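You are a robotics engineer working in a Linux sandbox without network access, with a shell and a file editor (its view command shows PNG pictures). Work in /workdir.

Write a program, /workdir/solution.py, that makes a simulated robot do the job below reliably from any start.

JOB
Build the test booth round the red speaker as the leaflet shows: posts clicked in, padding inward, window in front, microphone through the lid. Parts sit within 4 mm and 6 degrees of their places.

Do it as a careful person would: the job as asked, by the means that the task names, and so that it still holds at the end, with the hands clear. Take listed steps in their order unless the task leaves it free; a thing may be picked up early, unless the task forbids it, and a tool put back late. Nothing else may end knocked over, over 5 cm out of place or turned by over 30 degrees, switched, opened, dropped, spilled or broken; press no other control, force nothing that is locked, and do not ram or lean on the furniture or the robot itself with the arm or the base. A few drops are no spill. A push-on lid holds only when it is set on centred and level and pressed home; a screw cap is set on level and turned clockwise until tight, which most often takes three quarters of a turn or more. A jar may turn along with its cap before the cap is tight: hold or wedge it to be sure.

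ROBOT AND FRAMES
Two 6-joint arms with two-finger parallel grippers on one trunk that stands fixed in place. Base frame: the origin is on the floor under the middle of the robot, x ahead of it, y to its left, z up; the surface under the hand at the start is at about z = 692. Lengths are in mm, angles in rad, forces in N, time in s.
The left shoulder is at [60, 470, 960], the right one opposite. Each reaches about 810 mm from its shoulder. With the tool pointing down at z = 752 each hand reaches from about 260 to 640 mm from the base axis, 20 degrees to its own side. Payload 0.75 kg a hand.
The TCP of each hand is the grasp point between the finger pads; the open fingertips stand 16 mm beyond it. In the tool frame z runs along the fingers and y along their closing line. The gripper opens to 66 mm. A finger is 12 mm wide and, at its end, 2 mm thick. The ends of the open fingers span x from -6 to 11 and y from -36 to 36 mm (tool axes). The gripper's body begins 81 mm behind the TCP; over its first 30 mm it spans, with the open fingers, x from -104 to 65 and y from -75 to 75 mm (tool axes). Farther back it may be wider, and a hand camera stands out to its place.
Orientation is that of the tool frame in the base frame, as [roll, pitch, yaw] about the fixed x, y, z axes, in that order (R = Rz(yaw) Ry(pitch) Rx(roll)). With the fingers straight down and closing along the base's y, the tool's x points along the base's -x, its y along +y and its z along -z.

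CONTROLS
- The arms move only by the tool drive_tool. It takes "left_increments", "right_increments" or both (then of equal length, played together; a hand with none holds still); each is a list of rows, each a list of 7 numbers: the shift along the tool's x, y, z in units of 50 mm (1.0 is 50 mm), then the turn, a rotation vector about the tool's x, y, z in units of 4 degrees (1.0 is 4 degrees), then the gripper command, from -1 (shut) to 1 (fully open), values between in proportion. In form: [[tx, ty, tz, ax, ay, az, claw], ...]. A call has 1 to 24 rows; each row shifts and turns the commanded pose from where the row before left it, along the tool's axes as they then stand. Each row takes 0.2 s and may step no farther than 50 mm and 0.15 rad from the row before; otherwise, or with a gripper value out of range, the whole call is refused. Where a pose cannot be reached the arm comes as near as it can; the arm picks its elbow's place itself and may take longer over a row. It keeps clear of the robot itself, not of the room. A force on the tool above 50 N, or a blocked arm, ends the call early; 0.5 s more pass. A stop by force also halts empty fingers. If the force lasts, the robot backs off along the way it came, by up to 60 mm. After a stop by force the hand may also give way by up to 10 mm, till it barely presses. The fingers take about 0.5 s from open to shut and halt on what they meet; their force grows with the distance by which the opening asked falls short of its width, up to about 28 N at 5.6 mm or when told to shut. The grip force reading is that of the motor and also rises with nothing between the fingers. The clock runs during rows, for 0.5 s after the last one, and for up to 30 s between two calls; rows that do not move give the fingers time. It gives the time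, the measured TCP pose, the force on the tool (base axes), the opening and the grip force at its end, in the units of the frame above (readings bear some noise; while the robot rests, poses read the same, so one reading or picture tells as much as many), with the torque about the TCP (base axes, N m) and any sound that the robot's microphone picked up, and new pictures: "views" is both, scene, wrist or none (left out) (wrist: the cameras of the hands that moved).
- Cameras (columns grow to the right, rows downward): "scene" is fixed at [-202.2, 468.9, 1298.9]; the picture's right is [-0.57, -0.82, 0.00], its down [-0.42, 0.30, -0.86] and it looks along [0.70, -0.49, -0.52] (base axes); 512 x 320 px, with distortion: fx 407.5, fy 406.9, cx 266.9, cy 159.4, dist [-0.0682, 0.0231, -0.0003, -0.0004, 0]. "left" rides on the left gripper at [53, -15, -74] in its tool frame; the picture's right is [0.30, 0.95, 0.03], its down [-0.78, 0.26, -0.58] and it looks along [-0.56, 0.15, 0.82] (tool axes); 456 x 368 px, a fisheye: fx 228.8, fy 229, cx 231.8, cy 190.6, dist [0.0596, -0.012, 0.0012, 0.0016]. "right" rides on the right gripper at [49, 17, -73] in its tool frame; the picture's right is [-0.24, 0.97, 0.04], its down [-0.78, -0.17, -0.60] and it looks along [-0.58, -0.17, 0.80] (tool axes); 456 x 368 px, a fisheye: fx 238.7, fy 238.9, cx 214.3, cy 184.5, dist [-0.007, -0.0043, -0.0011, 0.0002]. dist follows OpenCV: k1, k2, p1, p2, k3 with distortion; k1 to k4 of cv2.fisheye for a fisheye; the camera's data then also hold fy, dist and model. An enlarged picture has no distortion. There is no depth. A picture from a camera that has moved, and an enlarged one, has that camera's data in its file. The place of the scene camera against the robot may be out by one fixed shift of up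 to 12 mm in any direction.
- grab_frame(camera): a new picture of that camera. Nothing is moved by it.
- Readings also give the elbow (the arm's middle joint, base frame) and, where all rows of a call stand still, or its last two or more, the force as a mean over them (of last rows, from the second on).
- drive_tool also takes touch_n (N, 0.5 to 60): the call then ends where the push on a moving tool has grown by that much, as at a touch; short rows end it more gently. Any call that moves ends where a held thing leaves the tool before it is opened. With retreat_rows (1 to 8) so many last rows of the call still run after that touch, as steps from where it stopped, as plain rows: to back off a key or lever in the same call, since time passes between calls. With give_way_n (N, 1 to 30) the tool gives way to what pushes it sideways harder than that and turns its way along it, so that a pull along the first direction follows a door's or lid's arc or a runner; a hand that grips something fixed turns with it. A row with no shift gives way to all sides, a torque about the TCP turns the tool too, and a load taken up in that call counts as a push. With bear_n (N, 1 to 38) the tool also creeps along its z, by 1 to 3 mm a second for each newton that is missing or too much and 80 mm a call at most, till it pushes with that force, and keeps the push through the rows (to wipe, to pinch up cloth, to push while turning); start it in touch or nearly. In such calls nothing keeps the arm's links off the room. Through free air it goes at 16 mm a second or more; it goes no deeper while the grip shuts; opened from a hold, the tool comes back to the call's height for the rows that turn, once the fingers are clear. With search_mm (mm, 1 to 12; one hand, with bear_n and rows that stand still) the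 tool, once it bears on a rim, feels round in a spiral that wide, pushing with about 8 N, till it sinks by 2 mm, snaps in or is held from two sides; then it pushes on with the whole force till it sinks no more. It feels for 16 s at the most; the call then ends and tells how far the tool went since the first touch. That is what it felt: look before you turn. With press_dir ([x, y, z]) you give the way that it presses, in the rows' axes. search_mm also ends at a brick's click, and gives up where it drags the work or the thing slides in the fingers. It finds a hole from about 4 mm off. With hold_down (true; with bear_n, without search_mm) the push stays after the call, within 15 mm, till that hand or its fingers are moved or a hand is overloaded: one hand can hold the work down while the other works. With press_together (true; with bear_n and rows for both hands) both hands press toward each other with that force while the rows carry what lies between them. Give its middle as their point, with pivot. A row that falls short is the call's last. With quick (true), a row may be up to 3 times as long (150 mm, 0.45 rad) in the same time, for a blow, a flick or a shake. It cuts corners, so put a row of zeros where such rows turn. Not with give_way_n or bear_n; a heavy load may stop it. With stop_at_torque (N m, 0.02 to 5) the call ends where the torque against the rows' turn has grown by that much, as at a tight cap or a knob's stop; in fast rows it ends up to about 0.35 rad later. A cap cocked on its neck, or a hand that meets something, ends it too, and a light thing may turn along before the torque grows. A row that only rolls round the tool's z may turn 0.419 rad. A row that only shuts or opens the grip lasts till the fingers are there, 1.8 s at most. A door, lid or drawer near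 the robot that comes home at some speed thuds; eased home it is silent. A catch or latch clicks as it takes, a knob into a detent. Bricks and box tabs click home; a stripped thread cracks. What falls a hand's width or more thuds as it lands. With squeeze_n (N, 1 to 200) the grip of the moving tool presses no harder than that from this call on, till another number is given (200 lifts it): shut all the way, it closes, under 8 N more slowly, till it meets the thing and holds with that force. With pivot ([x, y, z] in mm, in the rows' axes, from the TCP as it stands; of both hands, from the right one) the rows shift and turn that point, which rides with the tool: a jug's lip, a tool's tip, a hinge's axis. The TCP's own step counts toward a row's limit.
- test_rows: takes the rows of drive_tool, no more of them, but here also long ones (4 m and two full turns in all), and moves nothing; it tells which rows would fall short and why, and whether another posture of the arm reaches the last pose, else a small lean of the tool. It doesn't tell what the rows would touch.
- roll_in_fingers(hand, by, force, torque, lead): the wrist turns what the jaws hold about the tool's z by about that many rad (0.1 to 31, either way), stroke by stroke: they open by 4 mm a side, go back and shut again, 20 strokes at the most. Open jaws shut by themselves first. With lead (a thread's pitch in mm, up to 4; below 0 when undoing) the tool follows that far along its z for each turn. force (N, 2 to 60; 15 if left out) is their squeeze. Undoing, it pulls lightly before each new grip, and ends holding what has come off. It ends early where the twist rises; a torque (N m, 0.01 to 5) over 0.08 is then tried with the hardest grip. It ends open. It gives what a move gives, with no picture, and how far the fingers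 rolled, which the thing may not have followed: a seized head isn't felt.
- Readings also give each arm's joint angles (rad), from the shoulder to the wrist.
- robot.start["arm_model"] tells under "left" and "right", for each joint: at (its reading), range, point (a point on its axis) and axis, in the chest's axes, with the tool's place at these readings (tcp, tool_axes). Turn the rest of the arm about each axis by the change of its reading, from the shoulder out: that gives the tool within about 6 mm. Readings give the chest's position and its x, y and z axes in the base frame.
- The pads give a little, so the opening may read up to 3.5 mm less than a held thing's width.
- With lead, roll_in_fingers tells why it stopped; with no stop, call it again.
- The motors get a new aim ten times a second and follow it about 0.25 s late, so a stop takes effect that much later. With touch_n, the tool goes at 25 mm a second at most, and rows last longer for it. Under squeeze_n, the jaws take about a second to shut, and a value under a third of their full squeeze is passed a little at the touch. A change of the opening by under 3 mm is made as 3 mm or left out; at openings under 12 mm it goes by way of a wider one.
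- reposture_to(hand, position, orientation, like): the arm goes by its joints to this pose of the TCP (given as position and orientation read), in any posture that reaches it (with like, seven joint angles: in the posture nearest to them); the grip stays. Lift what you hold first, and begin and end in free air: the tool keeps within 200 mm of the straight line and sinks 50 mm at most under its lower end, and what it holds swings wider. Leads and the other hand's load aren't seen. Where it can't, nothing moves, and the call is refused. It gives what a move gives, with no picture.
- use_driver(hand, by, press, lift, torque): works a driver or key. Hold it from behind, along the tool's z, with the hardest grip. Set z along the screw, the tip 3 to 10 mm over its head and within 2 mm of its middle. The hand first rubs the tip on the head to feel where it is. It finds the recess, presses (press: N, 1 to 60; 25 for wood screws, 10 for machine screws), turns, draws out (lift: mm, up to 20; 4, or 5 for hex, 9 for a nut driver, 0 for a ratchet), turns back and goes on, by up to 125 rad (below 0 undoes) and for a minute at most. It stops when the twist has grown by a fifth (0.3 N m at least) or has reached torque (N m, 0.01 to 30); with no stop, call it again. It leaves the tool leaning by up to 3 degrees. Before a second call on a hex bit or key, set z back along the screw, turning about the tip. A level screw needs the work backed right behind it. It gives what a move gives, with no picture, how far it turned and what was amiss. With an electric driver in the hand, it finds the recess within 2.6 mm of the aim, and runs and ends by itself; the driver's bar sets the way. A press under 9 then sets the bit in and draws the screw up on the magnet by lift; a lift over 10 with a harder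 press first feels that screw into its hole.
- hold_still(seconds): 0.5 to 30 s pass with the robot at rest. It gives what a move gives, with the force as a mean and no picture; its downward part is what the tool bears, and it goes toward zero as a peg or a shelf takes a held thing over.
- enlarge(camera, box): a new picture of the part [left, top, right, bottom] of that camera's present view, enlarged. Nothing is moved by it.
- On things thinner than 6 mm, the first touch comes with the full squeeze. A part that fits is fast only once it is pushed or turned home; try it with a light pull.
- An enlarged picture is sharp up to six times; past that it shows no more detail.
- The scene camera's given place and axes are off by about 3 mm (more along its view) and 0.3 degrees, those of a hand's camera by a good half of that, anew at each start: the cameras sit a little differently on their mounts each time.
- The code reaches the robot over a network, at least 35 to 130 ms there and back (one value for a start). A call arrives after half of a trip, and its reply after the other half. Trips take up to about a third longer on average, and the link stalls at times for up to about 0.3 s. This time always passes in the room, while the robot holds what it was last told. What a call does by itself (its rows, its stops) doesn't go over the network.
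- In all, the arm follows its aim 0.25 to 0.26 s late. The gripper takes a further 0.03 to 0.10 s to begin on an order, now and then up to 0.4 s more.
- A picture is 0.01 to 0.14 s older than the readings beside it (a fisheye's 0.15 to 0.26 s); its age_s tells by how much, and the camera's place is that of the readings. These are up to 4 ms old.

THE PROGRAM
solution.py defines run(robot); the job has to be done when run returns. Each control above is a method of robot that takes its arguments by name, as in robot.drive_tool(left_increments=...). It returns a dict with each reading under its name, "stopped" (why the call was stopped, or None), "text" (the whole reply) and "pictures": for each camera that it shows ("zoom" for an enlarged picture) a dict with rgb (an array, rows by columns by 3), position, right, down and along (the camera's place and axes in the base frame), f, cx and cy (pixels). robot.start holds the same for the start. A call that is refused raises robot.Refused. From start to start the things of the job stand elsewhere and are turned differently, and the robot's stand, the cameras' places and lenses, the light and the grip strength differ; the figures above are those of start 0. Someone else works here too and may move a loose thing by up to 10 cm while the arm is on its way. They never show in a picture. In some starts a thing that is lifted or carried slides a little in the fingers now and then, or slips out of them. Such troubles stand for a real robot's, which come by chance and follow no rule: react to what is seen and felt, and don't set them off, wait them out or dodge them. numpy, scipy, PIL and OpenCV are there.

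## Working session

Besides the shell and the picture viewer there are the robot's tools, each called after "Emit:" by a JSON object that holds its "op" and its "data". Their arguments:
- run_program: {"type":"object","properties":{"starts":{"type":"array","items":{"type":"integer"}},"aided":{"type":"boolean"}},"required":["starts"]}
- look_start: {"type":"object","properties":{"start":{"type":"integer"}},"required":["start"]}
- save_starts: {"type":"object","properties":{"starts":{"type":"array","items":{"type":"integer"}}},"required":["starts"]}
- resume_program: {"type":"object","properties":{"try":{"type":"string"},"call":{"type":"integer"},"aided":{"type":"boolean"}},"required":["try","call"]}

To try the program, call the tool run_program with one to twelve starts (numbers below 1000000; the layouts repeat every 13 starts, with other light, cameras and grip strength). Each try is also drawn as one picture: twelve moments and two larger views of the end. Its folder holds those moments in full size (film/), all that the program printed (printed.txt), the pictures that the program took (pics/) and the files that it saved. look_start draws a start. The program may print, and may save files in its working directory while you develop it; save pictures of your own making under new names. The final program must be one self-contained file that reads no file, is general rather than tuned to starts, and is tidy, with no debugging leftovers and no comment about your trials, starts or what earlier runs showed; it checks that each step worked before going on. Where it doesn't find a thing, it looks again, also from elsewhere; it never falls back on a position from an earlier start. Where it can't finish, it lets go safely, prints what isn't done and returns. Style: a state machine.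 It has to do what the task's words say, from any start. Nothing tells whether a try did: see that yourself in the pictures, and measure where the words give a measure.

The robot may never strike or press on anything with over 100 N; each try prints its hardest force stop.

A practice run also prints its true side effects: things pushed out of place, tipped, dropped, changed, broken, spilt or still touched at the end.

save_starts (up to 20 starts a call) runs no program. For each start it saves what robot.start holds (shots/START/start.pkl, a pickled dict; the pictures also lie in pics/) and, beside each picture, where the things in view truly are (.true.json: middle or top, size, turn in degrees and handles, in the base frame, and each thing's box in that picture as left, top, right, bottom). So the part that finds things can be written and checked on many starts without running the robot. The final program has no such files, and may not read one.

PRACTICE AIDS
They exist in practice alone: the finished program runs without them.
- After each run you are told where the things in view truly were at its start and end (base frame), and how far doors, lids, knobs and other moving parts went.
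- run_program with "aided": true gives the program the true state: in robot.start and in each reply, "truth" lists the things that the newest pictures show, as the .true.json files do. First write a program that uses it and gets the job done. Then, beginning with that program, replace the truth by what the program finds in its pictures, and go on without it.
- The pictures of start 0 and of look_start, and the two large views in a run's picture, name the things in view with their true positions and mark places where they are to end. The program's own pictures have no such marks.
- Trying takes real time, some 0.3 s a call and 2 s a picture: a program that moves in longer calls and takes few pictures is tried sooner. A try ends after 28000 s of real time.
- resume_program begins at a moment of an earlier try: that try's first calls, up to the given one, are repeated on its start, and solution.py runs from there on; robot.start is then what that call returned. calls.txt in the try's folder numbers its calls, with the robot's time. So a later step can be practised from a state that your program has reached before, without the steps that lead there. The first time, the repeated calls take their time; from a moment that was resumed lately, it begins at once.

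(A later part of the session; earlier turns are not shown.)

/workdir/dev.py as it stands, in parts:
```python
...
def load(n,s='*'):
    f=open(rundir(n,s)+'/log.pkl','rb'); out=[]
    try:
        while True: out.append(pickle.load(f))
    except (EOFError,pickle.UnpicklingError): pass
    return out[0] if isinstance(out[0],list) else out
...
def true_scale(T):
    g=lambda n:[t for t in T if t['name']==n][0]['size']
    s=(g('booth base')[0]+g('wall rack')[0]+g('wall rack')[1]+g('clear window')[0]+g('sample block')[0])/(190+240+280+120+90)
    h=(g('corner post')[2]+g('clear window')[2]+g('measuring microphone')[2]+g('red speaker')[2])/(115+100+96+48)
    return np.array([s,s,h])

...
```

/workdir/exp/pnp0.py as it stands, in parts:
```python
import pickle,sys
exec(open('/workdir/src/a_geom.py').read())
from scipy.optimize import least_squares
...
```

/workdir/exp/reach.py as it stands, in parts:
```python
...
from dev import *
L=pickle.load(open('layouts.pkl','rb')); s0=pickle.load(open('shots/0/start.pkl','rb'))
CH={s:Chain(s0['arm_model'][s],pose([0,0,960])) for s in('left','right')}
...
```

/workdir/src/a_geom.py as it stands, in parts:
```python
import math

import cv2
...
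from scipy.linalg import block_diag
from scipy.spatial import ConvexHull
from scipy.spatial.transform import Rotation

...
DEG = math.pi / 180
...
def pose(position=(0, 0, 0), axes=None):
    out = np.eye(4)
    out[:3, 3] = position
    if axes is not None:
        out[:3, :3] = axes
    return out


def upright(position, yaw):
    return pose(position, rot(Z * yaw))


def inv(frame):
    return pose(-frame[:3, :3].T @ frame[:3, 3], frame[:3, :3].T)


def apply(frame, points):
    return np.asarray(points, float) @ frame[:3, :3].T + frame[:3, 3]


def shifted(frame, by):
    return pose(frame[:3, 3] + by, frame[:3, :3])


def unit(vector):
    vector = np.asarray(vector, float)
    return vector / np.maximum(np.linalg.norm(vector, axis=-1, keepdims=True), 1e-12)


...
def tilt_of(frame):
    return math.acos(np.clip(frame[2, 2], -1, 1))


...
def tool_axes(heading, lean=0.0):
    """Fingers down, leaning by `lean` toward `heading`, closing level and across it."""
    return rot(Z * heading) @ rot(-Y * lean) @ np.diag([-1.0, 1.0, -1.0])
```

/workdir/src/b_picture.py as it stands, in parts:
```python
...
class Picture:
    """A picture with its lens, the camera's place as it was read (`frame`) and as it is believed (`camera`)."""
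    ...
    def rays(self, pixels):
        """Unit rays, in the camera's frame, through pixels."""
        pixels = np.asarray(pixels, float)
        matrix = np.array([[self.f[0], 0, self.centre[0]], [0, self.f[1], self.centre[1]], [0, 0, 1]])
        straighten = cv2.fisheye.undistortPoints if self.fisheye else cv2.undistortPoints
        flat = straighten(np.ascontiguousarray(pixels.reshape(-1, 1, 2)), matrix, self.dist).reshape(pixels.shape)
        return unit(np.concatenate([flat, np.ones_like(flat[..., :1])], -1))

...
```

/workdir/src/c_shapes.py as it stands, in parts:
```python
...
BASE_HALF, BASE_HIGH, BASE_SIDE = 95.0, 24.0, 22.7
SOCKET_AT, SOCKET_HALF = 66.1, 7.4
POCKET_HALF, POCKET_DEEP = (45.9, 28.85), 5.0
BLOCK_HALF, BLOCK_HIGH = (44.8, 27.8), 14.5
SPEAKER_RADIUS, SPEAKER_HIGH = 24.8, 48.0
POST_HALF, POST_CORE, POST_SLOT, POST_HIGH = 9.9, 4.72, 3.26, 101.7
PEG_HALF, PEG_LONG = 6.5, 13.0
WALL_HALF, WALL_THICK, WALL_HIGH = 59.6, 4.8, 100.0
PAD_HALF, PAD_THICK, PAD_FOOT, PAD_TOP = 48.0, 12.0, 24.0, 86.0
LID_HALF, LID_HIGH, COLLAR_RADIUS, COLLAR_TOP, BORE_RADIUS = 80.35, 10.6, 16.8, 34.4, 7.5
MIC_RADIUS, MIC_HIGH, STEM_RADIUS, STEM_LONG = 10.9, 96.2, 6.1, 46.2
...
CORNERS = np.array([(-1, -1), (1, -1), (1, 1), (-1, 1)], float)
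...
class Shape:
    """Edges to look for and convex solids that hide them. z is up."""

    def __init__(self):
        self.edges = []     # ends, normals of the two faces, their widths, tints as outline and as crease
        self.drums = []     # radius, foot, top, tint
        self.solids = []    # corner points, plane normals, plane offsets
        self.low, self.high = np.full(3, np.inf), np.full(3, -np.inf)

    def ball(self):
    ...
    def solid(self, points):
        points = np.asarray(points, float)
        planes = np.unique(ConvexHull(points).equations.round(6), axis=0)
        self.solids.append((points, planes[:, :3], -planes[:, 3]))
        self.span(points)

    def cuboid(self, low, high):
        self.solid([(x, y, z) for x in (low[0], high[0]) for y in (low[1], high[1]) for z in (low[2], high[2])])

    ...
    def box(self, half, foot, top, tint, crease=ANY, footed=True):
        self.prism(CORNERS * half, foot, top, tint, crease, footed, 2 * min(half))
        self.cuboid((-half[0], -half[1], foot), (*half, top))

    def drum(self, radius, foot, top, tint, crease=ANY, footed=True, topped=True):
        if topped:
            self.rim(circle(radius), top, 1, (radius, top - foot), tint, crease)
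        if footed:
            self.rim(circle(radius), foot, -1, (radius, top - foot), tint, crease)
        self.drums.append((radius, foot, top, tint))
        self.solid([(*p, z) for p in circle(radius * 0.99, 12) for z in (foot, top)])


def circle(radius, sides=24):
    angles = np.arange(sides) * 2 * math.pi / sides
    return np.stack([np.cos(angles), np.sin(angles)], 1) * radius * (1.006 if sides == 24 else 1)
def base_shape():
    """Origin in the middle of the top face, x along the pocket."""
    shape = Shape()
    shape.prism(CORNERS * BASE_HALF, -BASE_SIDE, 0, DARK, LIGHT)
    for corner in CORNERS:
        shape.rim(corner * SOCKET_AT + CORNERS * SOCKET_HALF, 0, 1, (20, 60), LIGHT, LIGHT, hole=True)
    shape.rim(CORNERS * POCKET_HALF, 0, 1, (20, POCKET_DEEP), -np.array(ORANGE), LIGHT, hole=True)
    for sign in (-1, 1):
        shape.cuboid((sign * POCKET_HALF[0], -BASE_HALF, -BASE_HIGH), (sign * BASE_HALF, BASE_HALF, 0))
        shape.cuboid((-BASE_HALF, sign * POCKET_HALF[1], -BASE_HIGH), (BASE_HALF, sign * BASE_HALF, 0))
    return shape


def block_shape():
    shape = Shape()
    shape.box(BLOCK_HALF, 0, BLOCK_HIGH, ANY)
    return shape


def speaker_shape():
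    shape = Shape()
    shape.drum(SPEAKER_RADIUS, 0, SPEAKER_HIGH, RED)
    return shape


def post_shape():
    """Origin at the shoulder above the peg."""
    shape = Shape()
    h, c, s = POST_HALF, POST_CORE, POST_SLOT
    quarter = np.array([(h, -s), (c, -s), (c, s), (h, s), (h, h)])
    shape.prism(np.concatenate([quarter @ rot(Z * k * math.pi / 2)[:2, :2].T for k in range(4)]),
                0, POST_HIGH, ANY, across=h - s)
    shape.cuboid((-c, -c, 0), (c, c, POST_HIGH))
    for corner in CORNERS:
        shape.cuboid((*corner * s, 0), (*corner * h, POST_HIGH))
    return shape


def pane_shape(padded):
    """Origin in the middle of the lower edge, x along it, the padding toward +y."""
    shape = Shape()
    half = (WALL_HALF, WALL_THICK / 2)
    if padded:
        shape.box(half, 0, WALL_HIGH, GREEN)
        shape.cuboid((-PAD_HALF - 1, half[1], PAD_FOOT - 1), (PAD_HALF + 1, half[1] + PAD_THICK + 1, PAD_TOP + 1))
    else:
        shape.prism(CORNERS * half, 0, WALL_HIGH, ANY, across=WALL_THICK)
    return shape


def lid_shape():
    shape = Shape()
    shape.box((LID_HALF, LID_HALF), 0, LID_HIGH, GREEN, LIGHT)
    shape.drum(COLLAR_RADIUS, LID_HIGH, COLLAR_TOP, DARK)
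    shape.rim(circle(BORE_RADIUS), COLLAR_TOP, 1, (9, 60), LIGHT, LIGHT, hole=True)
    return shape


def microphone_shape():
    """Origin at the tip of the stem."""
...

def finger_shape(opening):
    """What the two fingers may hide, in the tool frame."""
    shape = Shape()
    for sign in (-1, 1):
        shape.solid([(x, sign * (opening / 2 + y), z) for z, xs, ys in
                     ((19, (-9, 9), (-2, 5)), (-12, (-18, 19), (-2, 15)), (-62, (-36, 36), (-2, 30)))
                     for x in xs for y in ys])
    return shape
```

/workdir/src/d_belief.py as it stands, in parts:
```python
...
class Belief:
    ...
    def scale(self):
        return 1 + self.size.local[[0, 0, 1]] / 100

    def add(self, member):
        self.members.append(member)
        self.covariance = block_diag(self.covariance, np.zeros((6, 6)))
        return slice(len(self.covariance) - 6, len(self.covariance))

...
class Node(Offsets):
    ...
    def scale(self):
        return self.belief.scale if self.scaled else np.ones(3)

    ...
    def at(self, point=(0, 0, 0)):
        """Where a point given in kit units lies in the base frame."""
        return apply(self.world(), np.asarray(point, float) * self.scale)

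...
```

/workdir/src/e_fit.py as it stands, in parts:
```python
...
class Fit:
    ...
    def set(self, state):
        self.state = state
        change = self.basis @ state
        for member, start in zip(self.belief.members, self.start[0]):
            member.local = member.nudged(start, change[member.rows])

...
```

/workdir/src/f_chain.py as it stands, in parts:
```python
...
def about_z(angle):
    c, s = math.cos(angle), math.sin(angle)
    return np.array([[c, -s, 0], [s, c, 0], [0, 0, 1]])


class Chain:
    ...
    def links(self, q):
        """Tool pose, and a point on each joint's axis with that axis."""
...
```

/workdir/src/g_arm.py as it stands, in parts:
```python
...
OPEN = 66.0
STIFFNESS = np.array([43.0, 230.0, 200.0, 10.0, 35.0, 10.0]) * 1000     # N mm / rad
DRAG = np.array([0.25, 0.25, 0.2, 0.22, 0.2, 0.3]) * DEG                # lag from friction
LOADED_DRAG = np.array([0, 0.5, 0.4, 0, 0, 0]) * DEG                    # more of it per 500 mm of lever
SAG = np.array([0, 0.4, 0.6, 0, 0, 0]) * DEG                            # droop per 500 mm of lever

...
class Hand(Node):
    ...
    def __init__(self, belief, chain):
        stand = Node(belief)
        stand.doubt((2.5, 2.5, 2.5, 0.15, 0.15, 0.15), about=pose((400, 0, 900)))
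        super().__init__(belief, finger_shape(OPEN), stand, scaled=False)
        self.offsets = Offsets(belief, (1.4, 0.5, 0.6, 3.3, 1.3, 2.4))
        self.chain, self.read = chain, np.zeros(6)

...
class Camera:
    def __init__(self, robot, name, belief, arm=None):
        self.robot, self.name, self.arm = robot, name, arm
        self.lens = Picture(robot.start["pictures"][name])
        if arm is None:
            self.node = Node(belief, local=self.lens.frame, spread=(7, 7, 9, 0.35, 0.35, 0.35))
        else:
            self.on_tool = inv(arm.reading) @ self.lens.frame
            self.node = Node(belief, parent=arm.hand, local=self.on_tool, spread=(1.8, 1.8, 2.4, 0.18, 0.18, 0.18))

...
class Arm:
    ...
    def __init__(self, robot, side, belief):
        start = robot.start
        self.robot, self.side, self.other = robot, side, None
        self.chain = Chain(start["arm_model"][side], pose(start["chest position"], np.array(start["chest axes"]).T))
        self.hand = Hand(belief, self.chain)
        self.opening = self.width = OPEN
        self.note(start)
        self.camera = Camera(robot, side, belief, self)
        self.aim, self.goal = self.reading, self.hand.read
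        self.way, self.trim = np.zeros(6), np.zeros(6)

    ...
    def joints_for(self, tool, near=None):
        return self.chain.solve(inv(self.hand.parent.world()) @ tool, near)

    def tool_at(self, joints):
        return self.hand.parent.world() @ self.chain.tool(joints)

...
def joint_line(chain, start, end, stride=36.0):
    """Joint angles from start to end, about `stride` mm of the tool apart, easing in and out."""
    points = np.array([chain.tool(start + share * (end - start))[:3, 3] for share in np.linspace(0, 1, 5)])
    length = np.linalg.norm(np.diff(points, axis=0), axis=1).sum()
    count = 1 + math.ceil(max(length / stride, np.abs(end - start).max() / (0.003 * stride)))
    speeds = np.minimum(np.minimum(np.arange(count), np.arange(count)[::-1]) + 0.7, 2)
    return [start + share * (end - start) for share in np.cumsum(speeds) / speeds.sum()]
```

View /workdir/v/a.png

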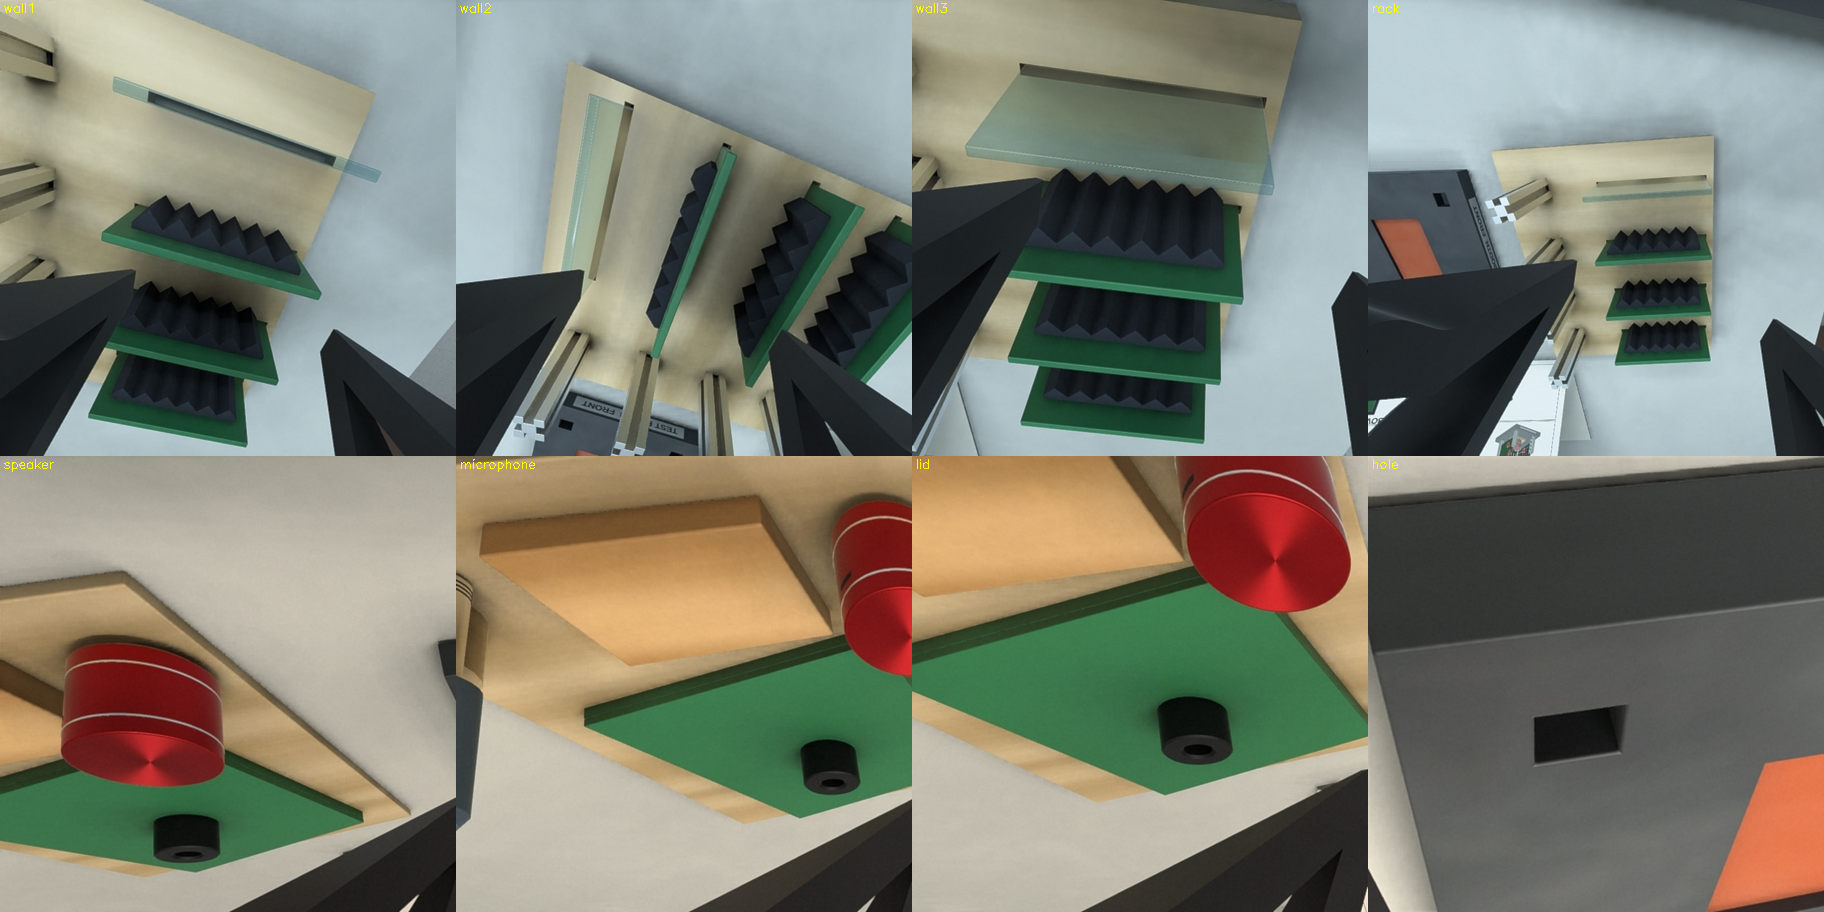

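```bash
cd /workdir && python3 - <<'EOF'
s=open('/workdir/src/c_shapes.py').read()
s=s.replace('''    """Edges to look for and convex solids that hide them. z is up."""''','''    """Edges to look for, convex solids that hide them and boxes to keep clear of. z is up."""''')
s=s.replace('''        self.low, self.high = np.full(3, np.inf), np.full(3, -np.inf)
''','''        self.boxes = []     # middle, half size
        self.low, self.high = np.full(3, np.inf), np.full(3, -np.inf)

    def bulk(self, half, foot, top, middle=(0, 0)):
        self.boxes.append((np.array([*middle, (foot + top) / 2]), np.array([*half * np.ones(2), (top - foot) / 2])))

    def corners(self):
        return np.array(list(itertools.product(*zip(self.low, self.high))))
''')
s=s.replace('''        self.cuboid((-half[0], -half[1], foot), (*half, top))
''','''        self.cuboid((-half[0], -half[1], foot), (*half, top))
        self.bulk(half, foot, top)
''')
s=s.replace('''for z in (foot, top)])


def circle''','''for z in (foot, top)])
        self.bulk(0.9 * radius, foot, top)


def circle''')
s=s.replace('''(BASE_HALF, sign * BASE_HALF, 0))
''','''(BASE_HALF, sign * BASE_HALF, 0))
    shape.bulk(BASE_HALF, -BASE_HIGH, 0)
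''')
s=s.replace('''(*corner * h, POST_HIGH))
''','''(*corner * h, POST_HIGH))
    shape.bulk(h, -PEG_LONG, POST_HIGH)
''')
s=s.replace('''PAD_TOP + 1))
''','''PAD_TOP + 1))
        shape.bulk((PAD_HALF, PAD_THICK / 2), PAD_FOOT, PAD_TOP, (0, half[1] + PAD_THICK / 2))
''').replace('''across=WALL_THICK)
''','''across=WALL_THICK)
        shape.bulk(half, 0, WALL_HIGH)
''').replace('48.0, 12.0, 24.0, 86.0','48.0, 12.0, 24.0, 82.0')
s=s[:s.index('def finger_shape')]+'''def hand_shape(opening):
    """What a hand may hide, in the tool frame."""
    shape = Shape()
    for sign in (-1, 1):
        shape.solid([(side * x, sign * (opening / 2 + y), z) for z, x, thick in ((18, 7.5, 4), (-45, 31, 22), (-58, 36, 23))
                     for side in (-1, 1) for y in (-1, thick)])
        shape.cuboid((-25, sign * opening / 2, -58), (25, sign * (opening / 2 + 22), -81))
    shape.cuboid((-24, -77, -110), (26, 77, -80))
    shape.cuboid((-32, -38, -230), (32, 38, -110))
    shape.cuboid((-125, -30, -155), (-32, 30, -110))
    return shape


def hand_balls(opening, camera):
    """Balls (x, y, z, radius) that fill a hand, in the tool frame; those of the fingers come first."""
    finger = ((3, 2, 13, 3), (5.5, 3, 5, 4.5), (8.5, 4.5, -6, 6), (11, 6.5, -18, 8), (14, 8.5, -32, 10),
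              (21, 10, -53, 13), (6, 10, -50, 12), (13, 10, -72, 14))
    balls = [(side * x, sign * (opening / 2 + y), z, r) for x, y, z, r in finger for side in (-1, 1) for sign in (-1, 1)]
    balls += [(0, y, -98, 25) for y in (-58, -30, 0, 30, 58)] + [(24, y, -106, 15) for y in (-55, -20, 20, 55)]
    balls += [(*camera + (7, 0, -9), 17), (0, 0, -138, 42), (0, 0, -185, 44), (-50, 0, -135, 20), (-95, 0, -133, 38)]
    return np.array(balls, float)


FINGER_BALLS = 32
'''
open('/workdir/src/c_shapes.py','w').write(s)
s=open('/workdir/src/a_geom.py').read()
s=s.replace('import math\n','import itertools\nimport math\n').replace('from scipy.spatial import ConvexHull\n','from scipy.sparse.csgraph import dijkstra\nfrom scipy.spatial import ConvexHull\nfrom scipy.spatial.distance import cdist\n')
open('/workdir/src/a_geom.py','w').write(s)
s=open('/workdir/src/g_arm.py').read()
s=s.replace('finger_shape','hand_shape')
s=s.replace('[0.25, 0.25, 0.2, 0.22, 0.2, 0.3]) * DEG ','[0.27, 0.1, 0.19, 0.13, 0.12, 0.28]) * DEG').replace('[0, 0.5, 0.4, 0, 0, 0]) * DEG      ','[0, 0.48, 0.43, 0.9, 0.3, 0]) * DEG').replace('[0, 0.4, 0.6, 0, 0, 0]) * DEG      ','[0, 0.86, 0.93, 2.2, 1.9, 0]) * DEG')
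s=s.replace('''        self.opening = self.width = OPEN
''','''        self.opening = self.width = OPEN
        self.load = None
''')
open('/workdir/src/g_arm.py','w').write(s)
EOF
cat > src/h_parts.py <<'EOF'


# ---------------------------------------------------------------- parts, their grasps and their places

class Grasp:
    """A pinch on `point` (kit units), with the fingertips `bite` mm past it."""

    def __init__(self, point, heading, lean, width, bite, cost=0.0):
        self.point, self.width, self.bite = np.array(point, float), width, bite
        self.axes, self.cost = tool_axes(heading * DEG, lean * DEG), cost

    def tool(self, scale):
        return pose(self.point * scale + self.axes[:, 2] * (self.bite - 16), self.axes)


class Kind:
    """`turns`: how many ways round it looks the same. `rise`: lift that frees it at the start.
    `travel`: how far it slides into its place. `press`: the hardest push to get it home (N)."""

    def __init__(self, name, shape, turns, grasps, rise, travel, press):
        self.name, self.shape, self.grasps, self.rise, self.travel, self.press = name, shape, grasps, rise, travel, press
        self.turns = [upright((0, 0, 0), 2 * math.pi * k / turns) for k in range(turns)]
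        self.round = turns > 4
        balls = []
        for middle, half in shape.boxes:
            radius = min(half)
            spans = [np.linspace(radius - h, h - radius, math.ceil(h / max(radius, 9) - 0.1)) for h in half]
            balls += [(*middle + offset, 1.15 * radius) for offset in itertools.product(*spans)]
        self.balls = np.array(balls)


def pane_grasps(headings):
    """Pinches on the bare strips: along the upper and lower edges and at the corners."""
    grasps = []
    for heading, x, (z, facing), lean in itertools.product(headings, (-50, -36, -18, 0, 18, 36, 50),
                                                           ((WALL_HIGH - 8, 0), (10, 180)), range(-90, 91, 10)):
        outward = x * (1 if heading == facing else -1)
        if abs(lean) <= 50 or (outward * lean < 0 and abs(x) > 30):
            grasps.append(Grasp((x, 0, z), heading, facing + lean, WALL_THICK, 7 + abs(lean) / 15, (x / 60) ** 2))
    return grasps


LEANS = range(-50, 61, 10)
BLOCK = Kind("sample block", block_shape(), 2, [
    Grasp((x, 0, 7 + 7.5 * abs(math.sin(lean * DEG))), 0, lean, 2 * BLOCK_HALF[1], 2, (x / 30) ** 2)
    for x in (-24, -12, 0, 12, 24) for lean in LEANS], 25, POCKET_DEEP, 6)
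SPEAKER = Kind("speaker", speaker_shape(), 24, [
    Grasp((0, 0, z), 0, lean, 2 * SPEAKER_RADIUS, 12, (z - 32) / 20) for z in (32, 42) for lean in LEANS], 25, 0, 2)
POST = Kind("post", post_shape(), 4, [
    Grasp((0, 0, z), 0, lean, 2 * POST_HALF, 13, abs(z - 72) / 100)
    for z in (14, 40, 72, 88) for lean in range(-170, 181, 10)], 30, PEG_LONG, 38)
WALL = Kind("padded wall", pane_shape(True), 1, pane_grasps((0, 180)), 38, POST_HIGH, 16)
WINDOW = Kind("window", pane_shape(False), 2, pane_grasps((0,)), 38, POST_HIGH, 16)
LID = Kind("lid", lid_shape(), 4, [
    Grasp((0, 0, 25), heading, lean, 2 * COLLAR_RADIUS, 9) for heading in range(0, 90, 15) for lean in LEANS], 25, 5, 30)
MICROPHONE = Kind("microphone", microphone_shape(), 24, [
    Grasp((0, 0, z), 0, lean, 2 * MIC_RADIUS, 13, abs(z - 70) / 100)
    for z in (56, 70, 84) for lean in range(-120, 121, 10)], 40, STEM_LONG, 20)


class Part(Node):
    def __init__(self, belief, kind, parent, local, spread, seat=(0, 0, 0)):
        super().__init__(belief, kind.shape, parent, local, spread, seat)
        self.kind, self.place = kind, None


class Place:
    """Where a part of this kind belongs on the base."""

    def __init__(self, kind, base, seat, yaw=0.0):
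        self.kind, self.base, self.seat, self.yaw, self.part = kind, base, np.array(seat, float), yaw, None

    def world(self):
        return self.base.world() @ upright(self.seat * self.base.scale, self.yaw)


def booth_places(base):
    """In the leaflet's order. The front is the base's -y side."""
    return [Place(BLOCK, base, (0, 0, -POCKET_DEEP)),
            Place(SPEAKER, base, (0, 0, BLOCK_HIGH - POCKET_DEEP)),
            *(Place(POST, base, (*corner * SOCKET_AT, 0)) for corner in CORNERS),
            *(Place(WALL if k else WINDOW, base, about_z(k * math.pi / 2) @ Y * -SOCKET_AT, k * math.pi / 2)
              for k in (1, 2, 3, 0)),
            Place(LID, base, (0, 0, POST_HIGH - LID.travel)),
            Place(MICROPHONE, base, (0, 0, POST_HIGH - LID.travel + COLLAR_TOP - STEM_LONG))]
EOF
cat > src/i_space.py <<'EOF'


# ---------------------------------------------------------------- free space

def moved_balls(frame, balls):
    return np.column_stack([apply(frame, balls[:, :3]), balls[:, 3]])


def ball_gap(first, second):
    return (cdist(first[:, :3], second[:, :3]) - first[:, 3:] - second[:, 3]).min(1)


def tool_balls(arm, opening=None):
    """The hand at this opening; without one, the hand as it is now with what it holds."""
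    balls = hand_balls(arm.width if opening is None else opening, arm.camera.on_tool[:3, 3])
    if opening is None and arm.load is not None:
        balls = np.concatenate([balls, moved_balls(arm.load.local, arm.load.kind.balls * arm.load.scale[[0, 1, 2, 0]])])
    return balls


def arm_balls(arm, joints, on_tool):
    tool, points, _ = arm.chain.links(joints)
    shares = np.linspace(0, 1, 7)[:, None]
    forearm = np.column_stack([points[2] + shares * (points[3] - points[2]), np.full(7, 42)])
    return moved_balls(arm.hand.parent.local, np.concatenate([moved_balls(tool, on_tool), forearm]))


class Boxes:
    def __init__(self, nodes):
        boxes = [(inv(node.world() @ pose(middle * node.scale)), half * node.scale)
                 for node in nodes for middle, half in node.shape.boxes]
        self.frames = np.concatenate([frame[:3] for frame, _ in boxes]).astype(np.float32)
        self.halves = np.concatenate([half for _, half in boxes]).astype(np.float32)

    def gap(self, balls):
        local = self.frames[:, :3] @ balls[:, :3].T.astype(np.float32) + self.frames[:, 3:]
        out = (np.abs(local) - self.halves[:, None]).reshape(-1, 3, len(balls))
        return (np.sqrt((np.maximum(out, 0) ** 2).sum(1)) + np.minimum(out.max(1), 0)).min(0) - balls[:, 3]


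class Space:
    """Where one arm can go, with the other arm (unless it is `alone`) and these things as they stand now."""

    MARGIN = 24.0

    def __init__(self, arm, things, alone=False):
        self.arm, self.on_tool = arm, tool_balls(arm)
        self.boxes = Boxes([thing for thing in things if thing is not arm.load])
        other = arm.other
        self.other = None if alone else arm_balls(other, other.hand.joints, tool_balls(other, other.width))
        self.random = np.random.default_rng(len(things))

    def gaps(self, path, on_tool=None):
        """Clearance at each of these postures."""
        balls = np.concatenate([arm_balls(self.arm, q, self.on_tool if on_tool is None else on_tool) for q in path])
        gaps = self.boxes.gap(balls)
        if self.other is not None:
            gaps = np.minimum(gaps, ball_gap(balls, self.other))
        return gaps.reshape(len(path), -1).min(1)

    def posture(self, tool):
        joints = self.arm.joints_for(tool)
        return joints if self.arm.room(joints) > 0 else None

    def _detours(self, ends, count):
        """Postures above and round the two ends of a way, and drawn-in postures between them."""
        found = []
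        for k in range(count):
            for joints in ends:
                tool = self.arm.tool_at(joints)
                inward = unit((self.arm.chain.shoulder - tool[:3, 3]) * (1, 1, 0))
                way = unit(Z + inward * self.random.uniform(0, k / 6) + self.random.normal(size=3) * min(k / 25, 0.8))
                found.append(self.posture(shifted(tool, way * self.random.uniform(20, 190))))
            middle = ends[0] + self.random.uniform(0, 1) * (ends[1] - ends[0])
            middle[1:3] = self.random.uniform(-0.5, 0.3), self.random.uniform(1.0, 1.8)
            found.append(middle)
        found = [joints for joints in found if joints is not None]
        return [joints for joints, gap in zip(found, self.gaps(found)) if gap > 8]

    def route(self, start, end):
        """A clear joint path, or None: the shortest chain of detours whose legs prove free."""
        tips = np.array([self.arm.chain.tool(joints)[:3, 3] for joints in (start, end)])
        end_gaps = np.minimum(self.gaps([start, end]) - 1.5, 8)
        for count, margin in ((8, self.MARGIN), (24, self.MARGIN), (40, self.MARGIN / 2)):
            stops = np.array([start, end, *self._detours((start, end), count)])
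            lengths = cdist(*[stops * (4, 4, 3, 1.5, 1.5, 0.7)] * 2) + 0.3
            proven = set()

            def free(a, b):
                path = joint_line(self.arm.chain, stops[a], stops[b], 22)
                away = cdist([self.arm.chain.tool(joints)[:3, 3] for joints in path], tips)
                return np.all(self.gaps(path) > np.minimum((end_gaps + margin / 150 * away).min(1), margin))

            for _ in range(12 * count):
                before = dijkstra(lengths, indices=1, return_predecessors=True)[1]
                if before[0] < 0:
                    break
                order = [0]
                while order[-1] != 1:
                    order.append(before[order[-1]])
                legs = list(zip(order, order[1:]))
                for leg in legs:
                    if leg not in proven and not free(*leg):
                        lengths[leg] = lengths[leg[::-1]] = 0
                        break
                    proven.add(leg)
                else:
                    return [joints for a, b in legs for joints in joint_line(self.arm.chain, stops[a], stops[b])]
        return None

    def viewpoints(self, target, distances, count=120):
        """Free postures from which the hand's camera has the target clear of the fingers, with the camera's places."""
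        found = []
        bearing = math.atan2(*(target - self.arm.chain.shoulder)[1::-1])
        for _ in range(count):
            heading, lean, spin, aside = self.random.uniform((-1.3, 0, -1.6, -0.05), (1.3, 1.3, 1.6, 0.2))
            axes = tool_axes(bearing + heading, lean) @ about_z(spin)
            gaze = axes @ unit((-aside, 0, 1)) * self.random.uniform(*distances)
            joints = self.posture(pose(target - gaze - axes @ self.arm.camera.on_tool[:3, 3], axes))
            if joints is not None and self.arm.room(joints) > 0.05:
                found.append((joints, target - gaze))
        gaps = self.gaps([joints for joints, _ in found]) if found else []
        return [view for view, gap in zip(found, gaps) if gap > 1.6 * self.MARGIN]
EOF
cat > src/j_plan.py <<'EOF'


# ---------------------------------------------------------------- choosing arms and grasps

BACK = 45.0     # how far before a grasp the fingers start, and how far they draw back from it
HOVER = 14.0    # height above the mouth of a place at which a part is lined up


class Hold:
    """One arm's grasp of a part: `tool` is the tool frame in the part's frame."""

    def __init__(self, arm, grasp, tool, cost, before=None, meeting=None):
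        self.arm, self.grasp, self.tool, self.cost = arm, grasp, tool, cost
        self.before, self.meeting = before, meeting     # the hold it is taken from, and the part's pose for that

    def chain(self):
        return [self] if self.before is None else self.before.chain() + [self]


def opening_for(part, grasp):
    return min(OPEN, grasp.width * part.scale[0] + 20)


class Planner:
    """Finds the cheapest chain of holds that takes a part from where it is to its place."""

    HANDOVER = 3.0

    def __init__(self, arms, things, part, place):
        self.arms, self.part, self.place, self.kind = arms, part, place, part.kind
        self.spaces = {arm: Space(arm, [thing for thing in things if thing is not part], alone=True) for arm in arms}
        own, frame = Boxes([part]), part.world()
        self.grasps = [grasp for grasp in self.kind.grasps if min(own.gap(moved_balls(
            frame @ grasp.tool(part.scale), tool_balls(arm, 0)[FINGER_BALLS:])).min() for arm in arms) > 4]

    def _effort(self, arm, tools, opening, least_gap=1.0):
        """Cost of passing these tool poses; infinite if one is out of reach or not free."""
        path = []
        for tool in tools:
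            path.append(self.spaces[arm].posture(tool))
            if path[-1] is None or np.abs(path[-1] - path[0]).max() > 1.5:
                return math.inf
        gap = self.spaces[arm].gaps(path, tool_balls(arm, opening)).min() - least_gap
        room = min(arm.room(joints) for joints in path)
        return math.inf if gap < 0 else 3 * math.exp(-gap / 3) + 3 * math.exp(-room / 0.05)

    def _turns(self, arm, frame, grasp):
        """The part's equal turns; of a round part only those that lean away from the arm."""
        outward = unit((frame[:3, 3] - arm.chain.shoulder) * (1, 1, 0))
        return [turn for turn in self.kind.turns
                if not self.kind.round or tilt_of(frame) > 0.5 or (frame @ turn)[:3, 0] @ outward > 0.2]

    def taking(self, arm, grasp):
        """The best way to take the part, where it stands, with this grasp."""
        frame, best = self.part.world(), Hold(arm, grasp, None, math.inf)
        for turn in self._turns(arm, frame, grasp):
            local = turn @ grasp.tool(self.part.scale)
            tool = frame @ local
            if tool[2, 2] < -0.15:
                tools = shifted(tool, Z * (self.kind.rise + 10)), tool, tool @ pose(-Z * BACK)
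                cost = self._effort(arm, tools, opening_for(self.part, grasp)) + 0.5 * (grasp.cost + awkwardness(tool))
                best = min(best, Hold(arm, grasp, local, cost), key=cost_of)
        return best

    def placing(self, arm, grasp, local=None):
        """Cost of putting the part in with this grasp, and the turn to put it in at."""
        frame, best = self.place.world(), (math.inf, None)
        local = grasp.tool(self.part.scale) if local is None else local
        travel, opening = self.kind.travel * self.part.scale[2], grasp.width * self.part.scale[0] + 8
        for turn in self.kind.turns:
            tool = frame @ turn @ local
            for short in ((0, 12, 24, 36) if travel > 80 else (0,)) if tool[2, 2] < 0.05 else ():
                low = shifted(tool, Z * short)
                tools = shifted(tool, Z * (travel + HOVER)), shifted(low, Z * travel / 3), low, low @ pose(-Z * BACK)
                cost = self._effort(arm, tools, opening, -1.0) + grasp.cost + awkwardness(tool) + math.sqrt(short) / 3
                best = min(best, (cost, turn), key=lambda option: option[0])
                if self.spaces[arm].posture(tools[0]) is None:
                    break
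        return best

    def _meeting(self, first, arm, local, opening):
        """Cost and pose of the part for passing it from one hold to the other arm."""
        left, right = (first.tool, local) if arm.side == "right" else (local, first.tool)
        across = unit(right[:3, 2] - left[:3, 2] + (left[:3, 3] - right[:3, 3]) / 200)
        onward = left[:3, 2] + right[:3, 2] + 0.05 * left[:3, 0]
        onward = unit(onward - across * (onward @ across))
        middle = pose((left[:3, 3] + right[:3, 3]) / 2, np.array([np.cross(across, onward), across, onward]).T)
        height, best = self.place.base.at()[2], (math.inf, None)
        for x, above, lean in itertools.product((300, 380), (170, 250), (0.3, 0.9)):
            frame = pose((x, 0, max(height + above, 900)), tool_axes(0, lean)) @ inv(middle)
            balls = moved_balls(frame, self.kind.balls * self.part.scale[[0, 1, 2, 0]])
            if self.spaces[arm].boxes.gap(balls).min() > Space.MARGIN:
                cost = above / 500 + lean / 5 + sum(
                    self._effort(hand, (frame @ tool, frame @ tool @ pose(-Z * BACK)), opening, Space.MARGIN)
                    for hand, tool in ((first.arm, first.tool), (arm, local)))
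                best = min(best, (cost, frame), key=lambda option: option[0])
        return best

    def passing(self, holds, arm, grasp):
        """The best way to get this grasp by taking the part over from one of these holds."""
        opening, best = opening_for(self.part, grasp), Hold(arm, grasp, None, math.inf)
        givers = sorted((hold for hold in holds if hold.arm is not arm), key=cost_of)
        for turn in self.kind.turns[::3 if self.kind.round else 1]:
            local = turn @ grasp.tool(self.part.scale)
            own = moved_balls(local, tool_balls(arm, opening))
            theirs = tool_balls(arm.other, opening)
            for hold in givers:
                cost = hold.cost + self.HANDOVER + 0.5 * grasp.cost
                if cost > best.cost - 0.5:
                    break
                if hold.tool[:3, 2] @ local[:3, 2] > 0.85:
                    continue
                gap = ball_gap(own, moved_balls(hold.tool, theirs)).min() - 14
                cost += 2 * math.exp(-max(gap, 0) / 10)
                if gap > 0 and cost < best.cost - 0.5:
                    effort, frame = self._meeting(hold, arm, local, opening)
                    best = min(best, Hold(arm, grasp, local, cost + effort, hold, frame), key=cost_of)
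        return best

    def plan(self, held=None):
        """The last hold of the best chain, with its whole cost, or None."""
        pairs = [(arm, grasp) for arm in self.arms for grasp in self.grasps]
        ends = {pair: self.placing(*pair)[0] for pair in pairs}
        useful = sorted((pair for pair in pairs if ends[pair] < math.inf), key=ends.get)
        holds = [held] if held else finite(self.taking(*pair) for pair in pairs)
        done = [(hold.cost + (self.placing(hold.arm, hold.grasp, hold.tool)[0] if held else ends[hold.arm, hold.grasp]), hold)
                for hold in holds]
        for passes in range(3):
            if not holds or not useful:
                break
            least = min(map(cost_of, holds)) + self.HANDOVER
            for pair in useful:
                if least + ends[pair] < min(cost for cost, _ in done):
                    hold = self.passing(holds, *pair)
                    done.append((hold.cost + ends[pair], hold))
            if passes == 2 or least + self.HANDOVER + ends[useful[0]] + 1 > min(cost for cost, _ in done):
                break
            holds = finite(self.passing(holds, *pair) for pair in pairs[::3])
        cost, hold = min(done, key=lambda option: option[0], default=(math.inf, None))
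        return (cost, hold) if cost < math.inf else None


def awkwardness(tool):
    """Cost of a tool that leans far, or whose camera lies on its upper side and so looks along the part."""
    return (math.acos(np.clip(-tool[2, 2], -1, 1)) / (60 * DEG)) ** 2 + 3 * max(tool[2, 0], 0)


def cost_of(hold):
    return hold.cost


def finite(holds):
    return [hold for hold in holds if hold.cost < math.inf]
EOF
python3 - <<'EOF'
s=open('/workdir/src/g_arm.py').read()
s=s.replace('''    def tool_at(self, joints):''','''    def room(self, joints):
        return -1.0 if joints is None else self.chain.room(joints - self.hand.offsets.local * DEG)

    def tool_at(self, joints):''')
open('/workdir/src/g_arm.py','w').write(s)
EOF
python3 - <<'EOF'
import sys; sys.path.insert(0,'/workdir')
from dev import *
# platform corners by triangulation of start 8 (top view) with assumed height
import pickle
def ray(st,px):
    p=Picture(pickle.load(open(f'shots/{st}/start.pkl','rb'))['pictures']['scene']); return p.frame[:3,3],p.frame[:3,:3]@p.rays(np.array([px],float))[0]
for st,pxs in ((8,[(200,185),(400,235),(50,147)]),(0,[(250,292),(500,180)]),(3,[(128,100),(136,200)]),(7,[(436,60),(475,300)]),(5,[(130,100),(170,200)]),(1,[(150,108),(280,260)])):
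  for z in (790,815,835):
    print(st,z,[ (lambda o,d:(o+d*(z-o[2])/d[2])[:2].round())(*ray(st,p)) for p in pxs])
L=pickle.load(open('layouts.pkl','rb'))
for k,T in L.items():
    b=[t for t in T if t['name']=='booth base'][0]; sc=true_scale(T)
    print(k,sc[1:],[(np.subtract(t['centre'],b['centre'])[:2],t['yaw']+90,(t['size']/sc).round()) for t in T if 'leaf' in t['name']])
EOF
```

```text
8 790 [array([191., 230.]), array([ 204., -281.]), array([182., 635.])]
8 815 [array([189., 225.]), array([ 202., -272.]), array([180., 619.])]
8 835 [array([188., 221.]), array([ 200., -264.]), array([179., 606.])]
0 790 [array([169., 241.]), array([ 107., -393.])]
0 815 [array([151., 252.]), array([  92., -350.])]
0 835 [array([136., 261.]), array([  79., -317.])]
3 790 [array([ 44., 495.]), array([ 96., -81.])]
3 815 [array([ 52., 445.]), array([ 102., -107.])]
3 835 [array([ 59., 405.]), array([ 107., -128.])]
7 790 [array([ -84., -959.]), array([ 11., 129.])]
7 815 [array([ -69., -900.]), array([ 22., 148.])]
7 835 [array([ -57., -852.]), array([ 32., 162.])]
5 790 [array([177., 589.]), array([152.,  -4.])]
5 815 [array([175., 549.]), array([151., -25.])]
5 835 [array([173., 517.]), array([149., -41.])]
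1 790 [array([224., 122.]), array([ 205., -508.])]
1 815 [array([210.,  78.]), array([ 193., -524.])]
1 835 [array([199.,  43.]), array([ 182., -537.])]
0 [0.89 0.94] [(array([267.,  -9.]), 11.0, array([450., 206., 257.]))]
1 [0.92 0.93] [(array([244., -42.]), -12.0, array([437., 201., 263.]))]
2 [0.92 0.94] []
3 [0.89 0.9 ] [(array([216., -60.]), 3.0, array([439., 201., 265.]))]
4 [1.02 1.01] [(array([354.,  97.]), 9.0, array([421., 193., 255.]))]
5 [0.92 1.02] []
6 [0.9  1.07] [(array([343., -31.]), 12.0, array([455., 208., 259.]))]
7 [1.01 1.04] []
8 [0.89 0.95] [(array([288.,  39.]), 8.0, array([443., 204., 253.]))]
9 [0.93 0.93] [(array([246.,  43.]), 8.0, array([442., 203., 261.]))]
10 [1.02 1.12] [(array([352.,  10.]), -4.0, array([430., 197., 259.]))]
11 [0.91 0.99] []
12 [1.   0.99] [(array([253., -45.]), -1.0, array([433., 199., 261.]))]
```

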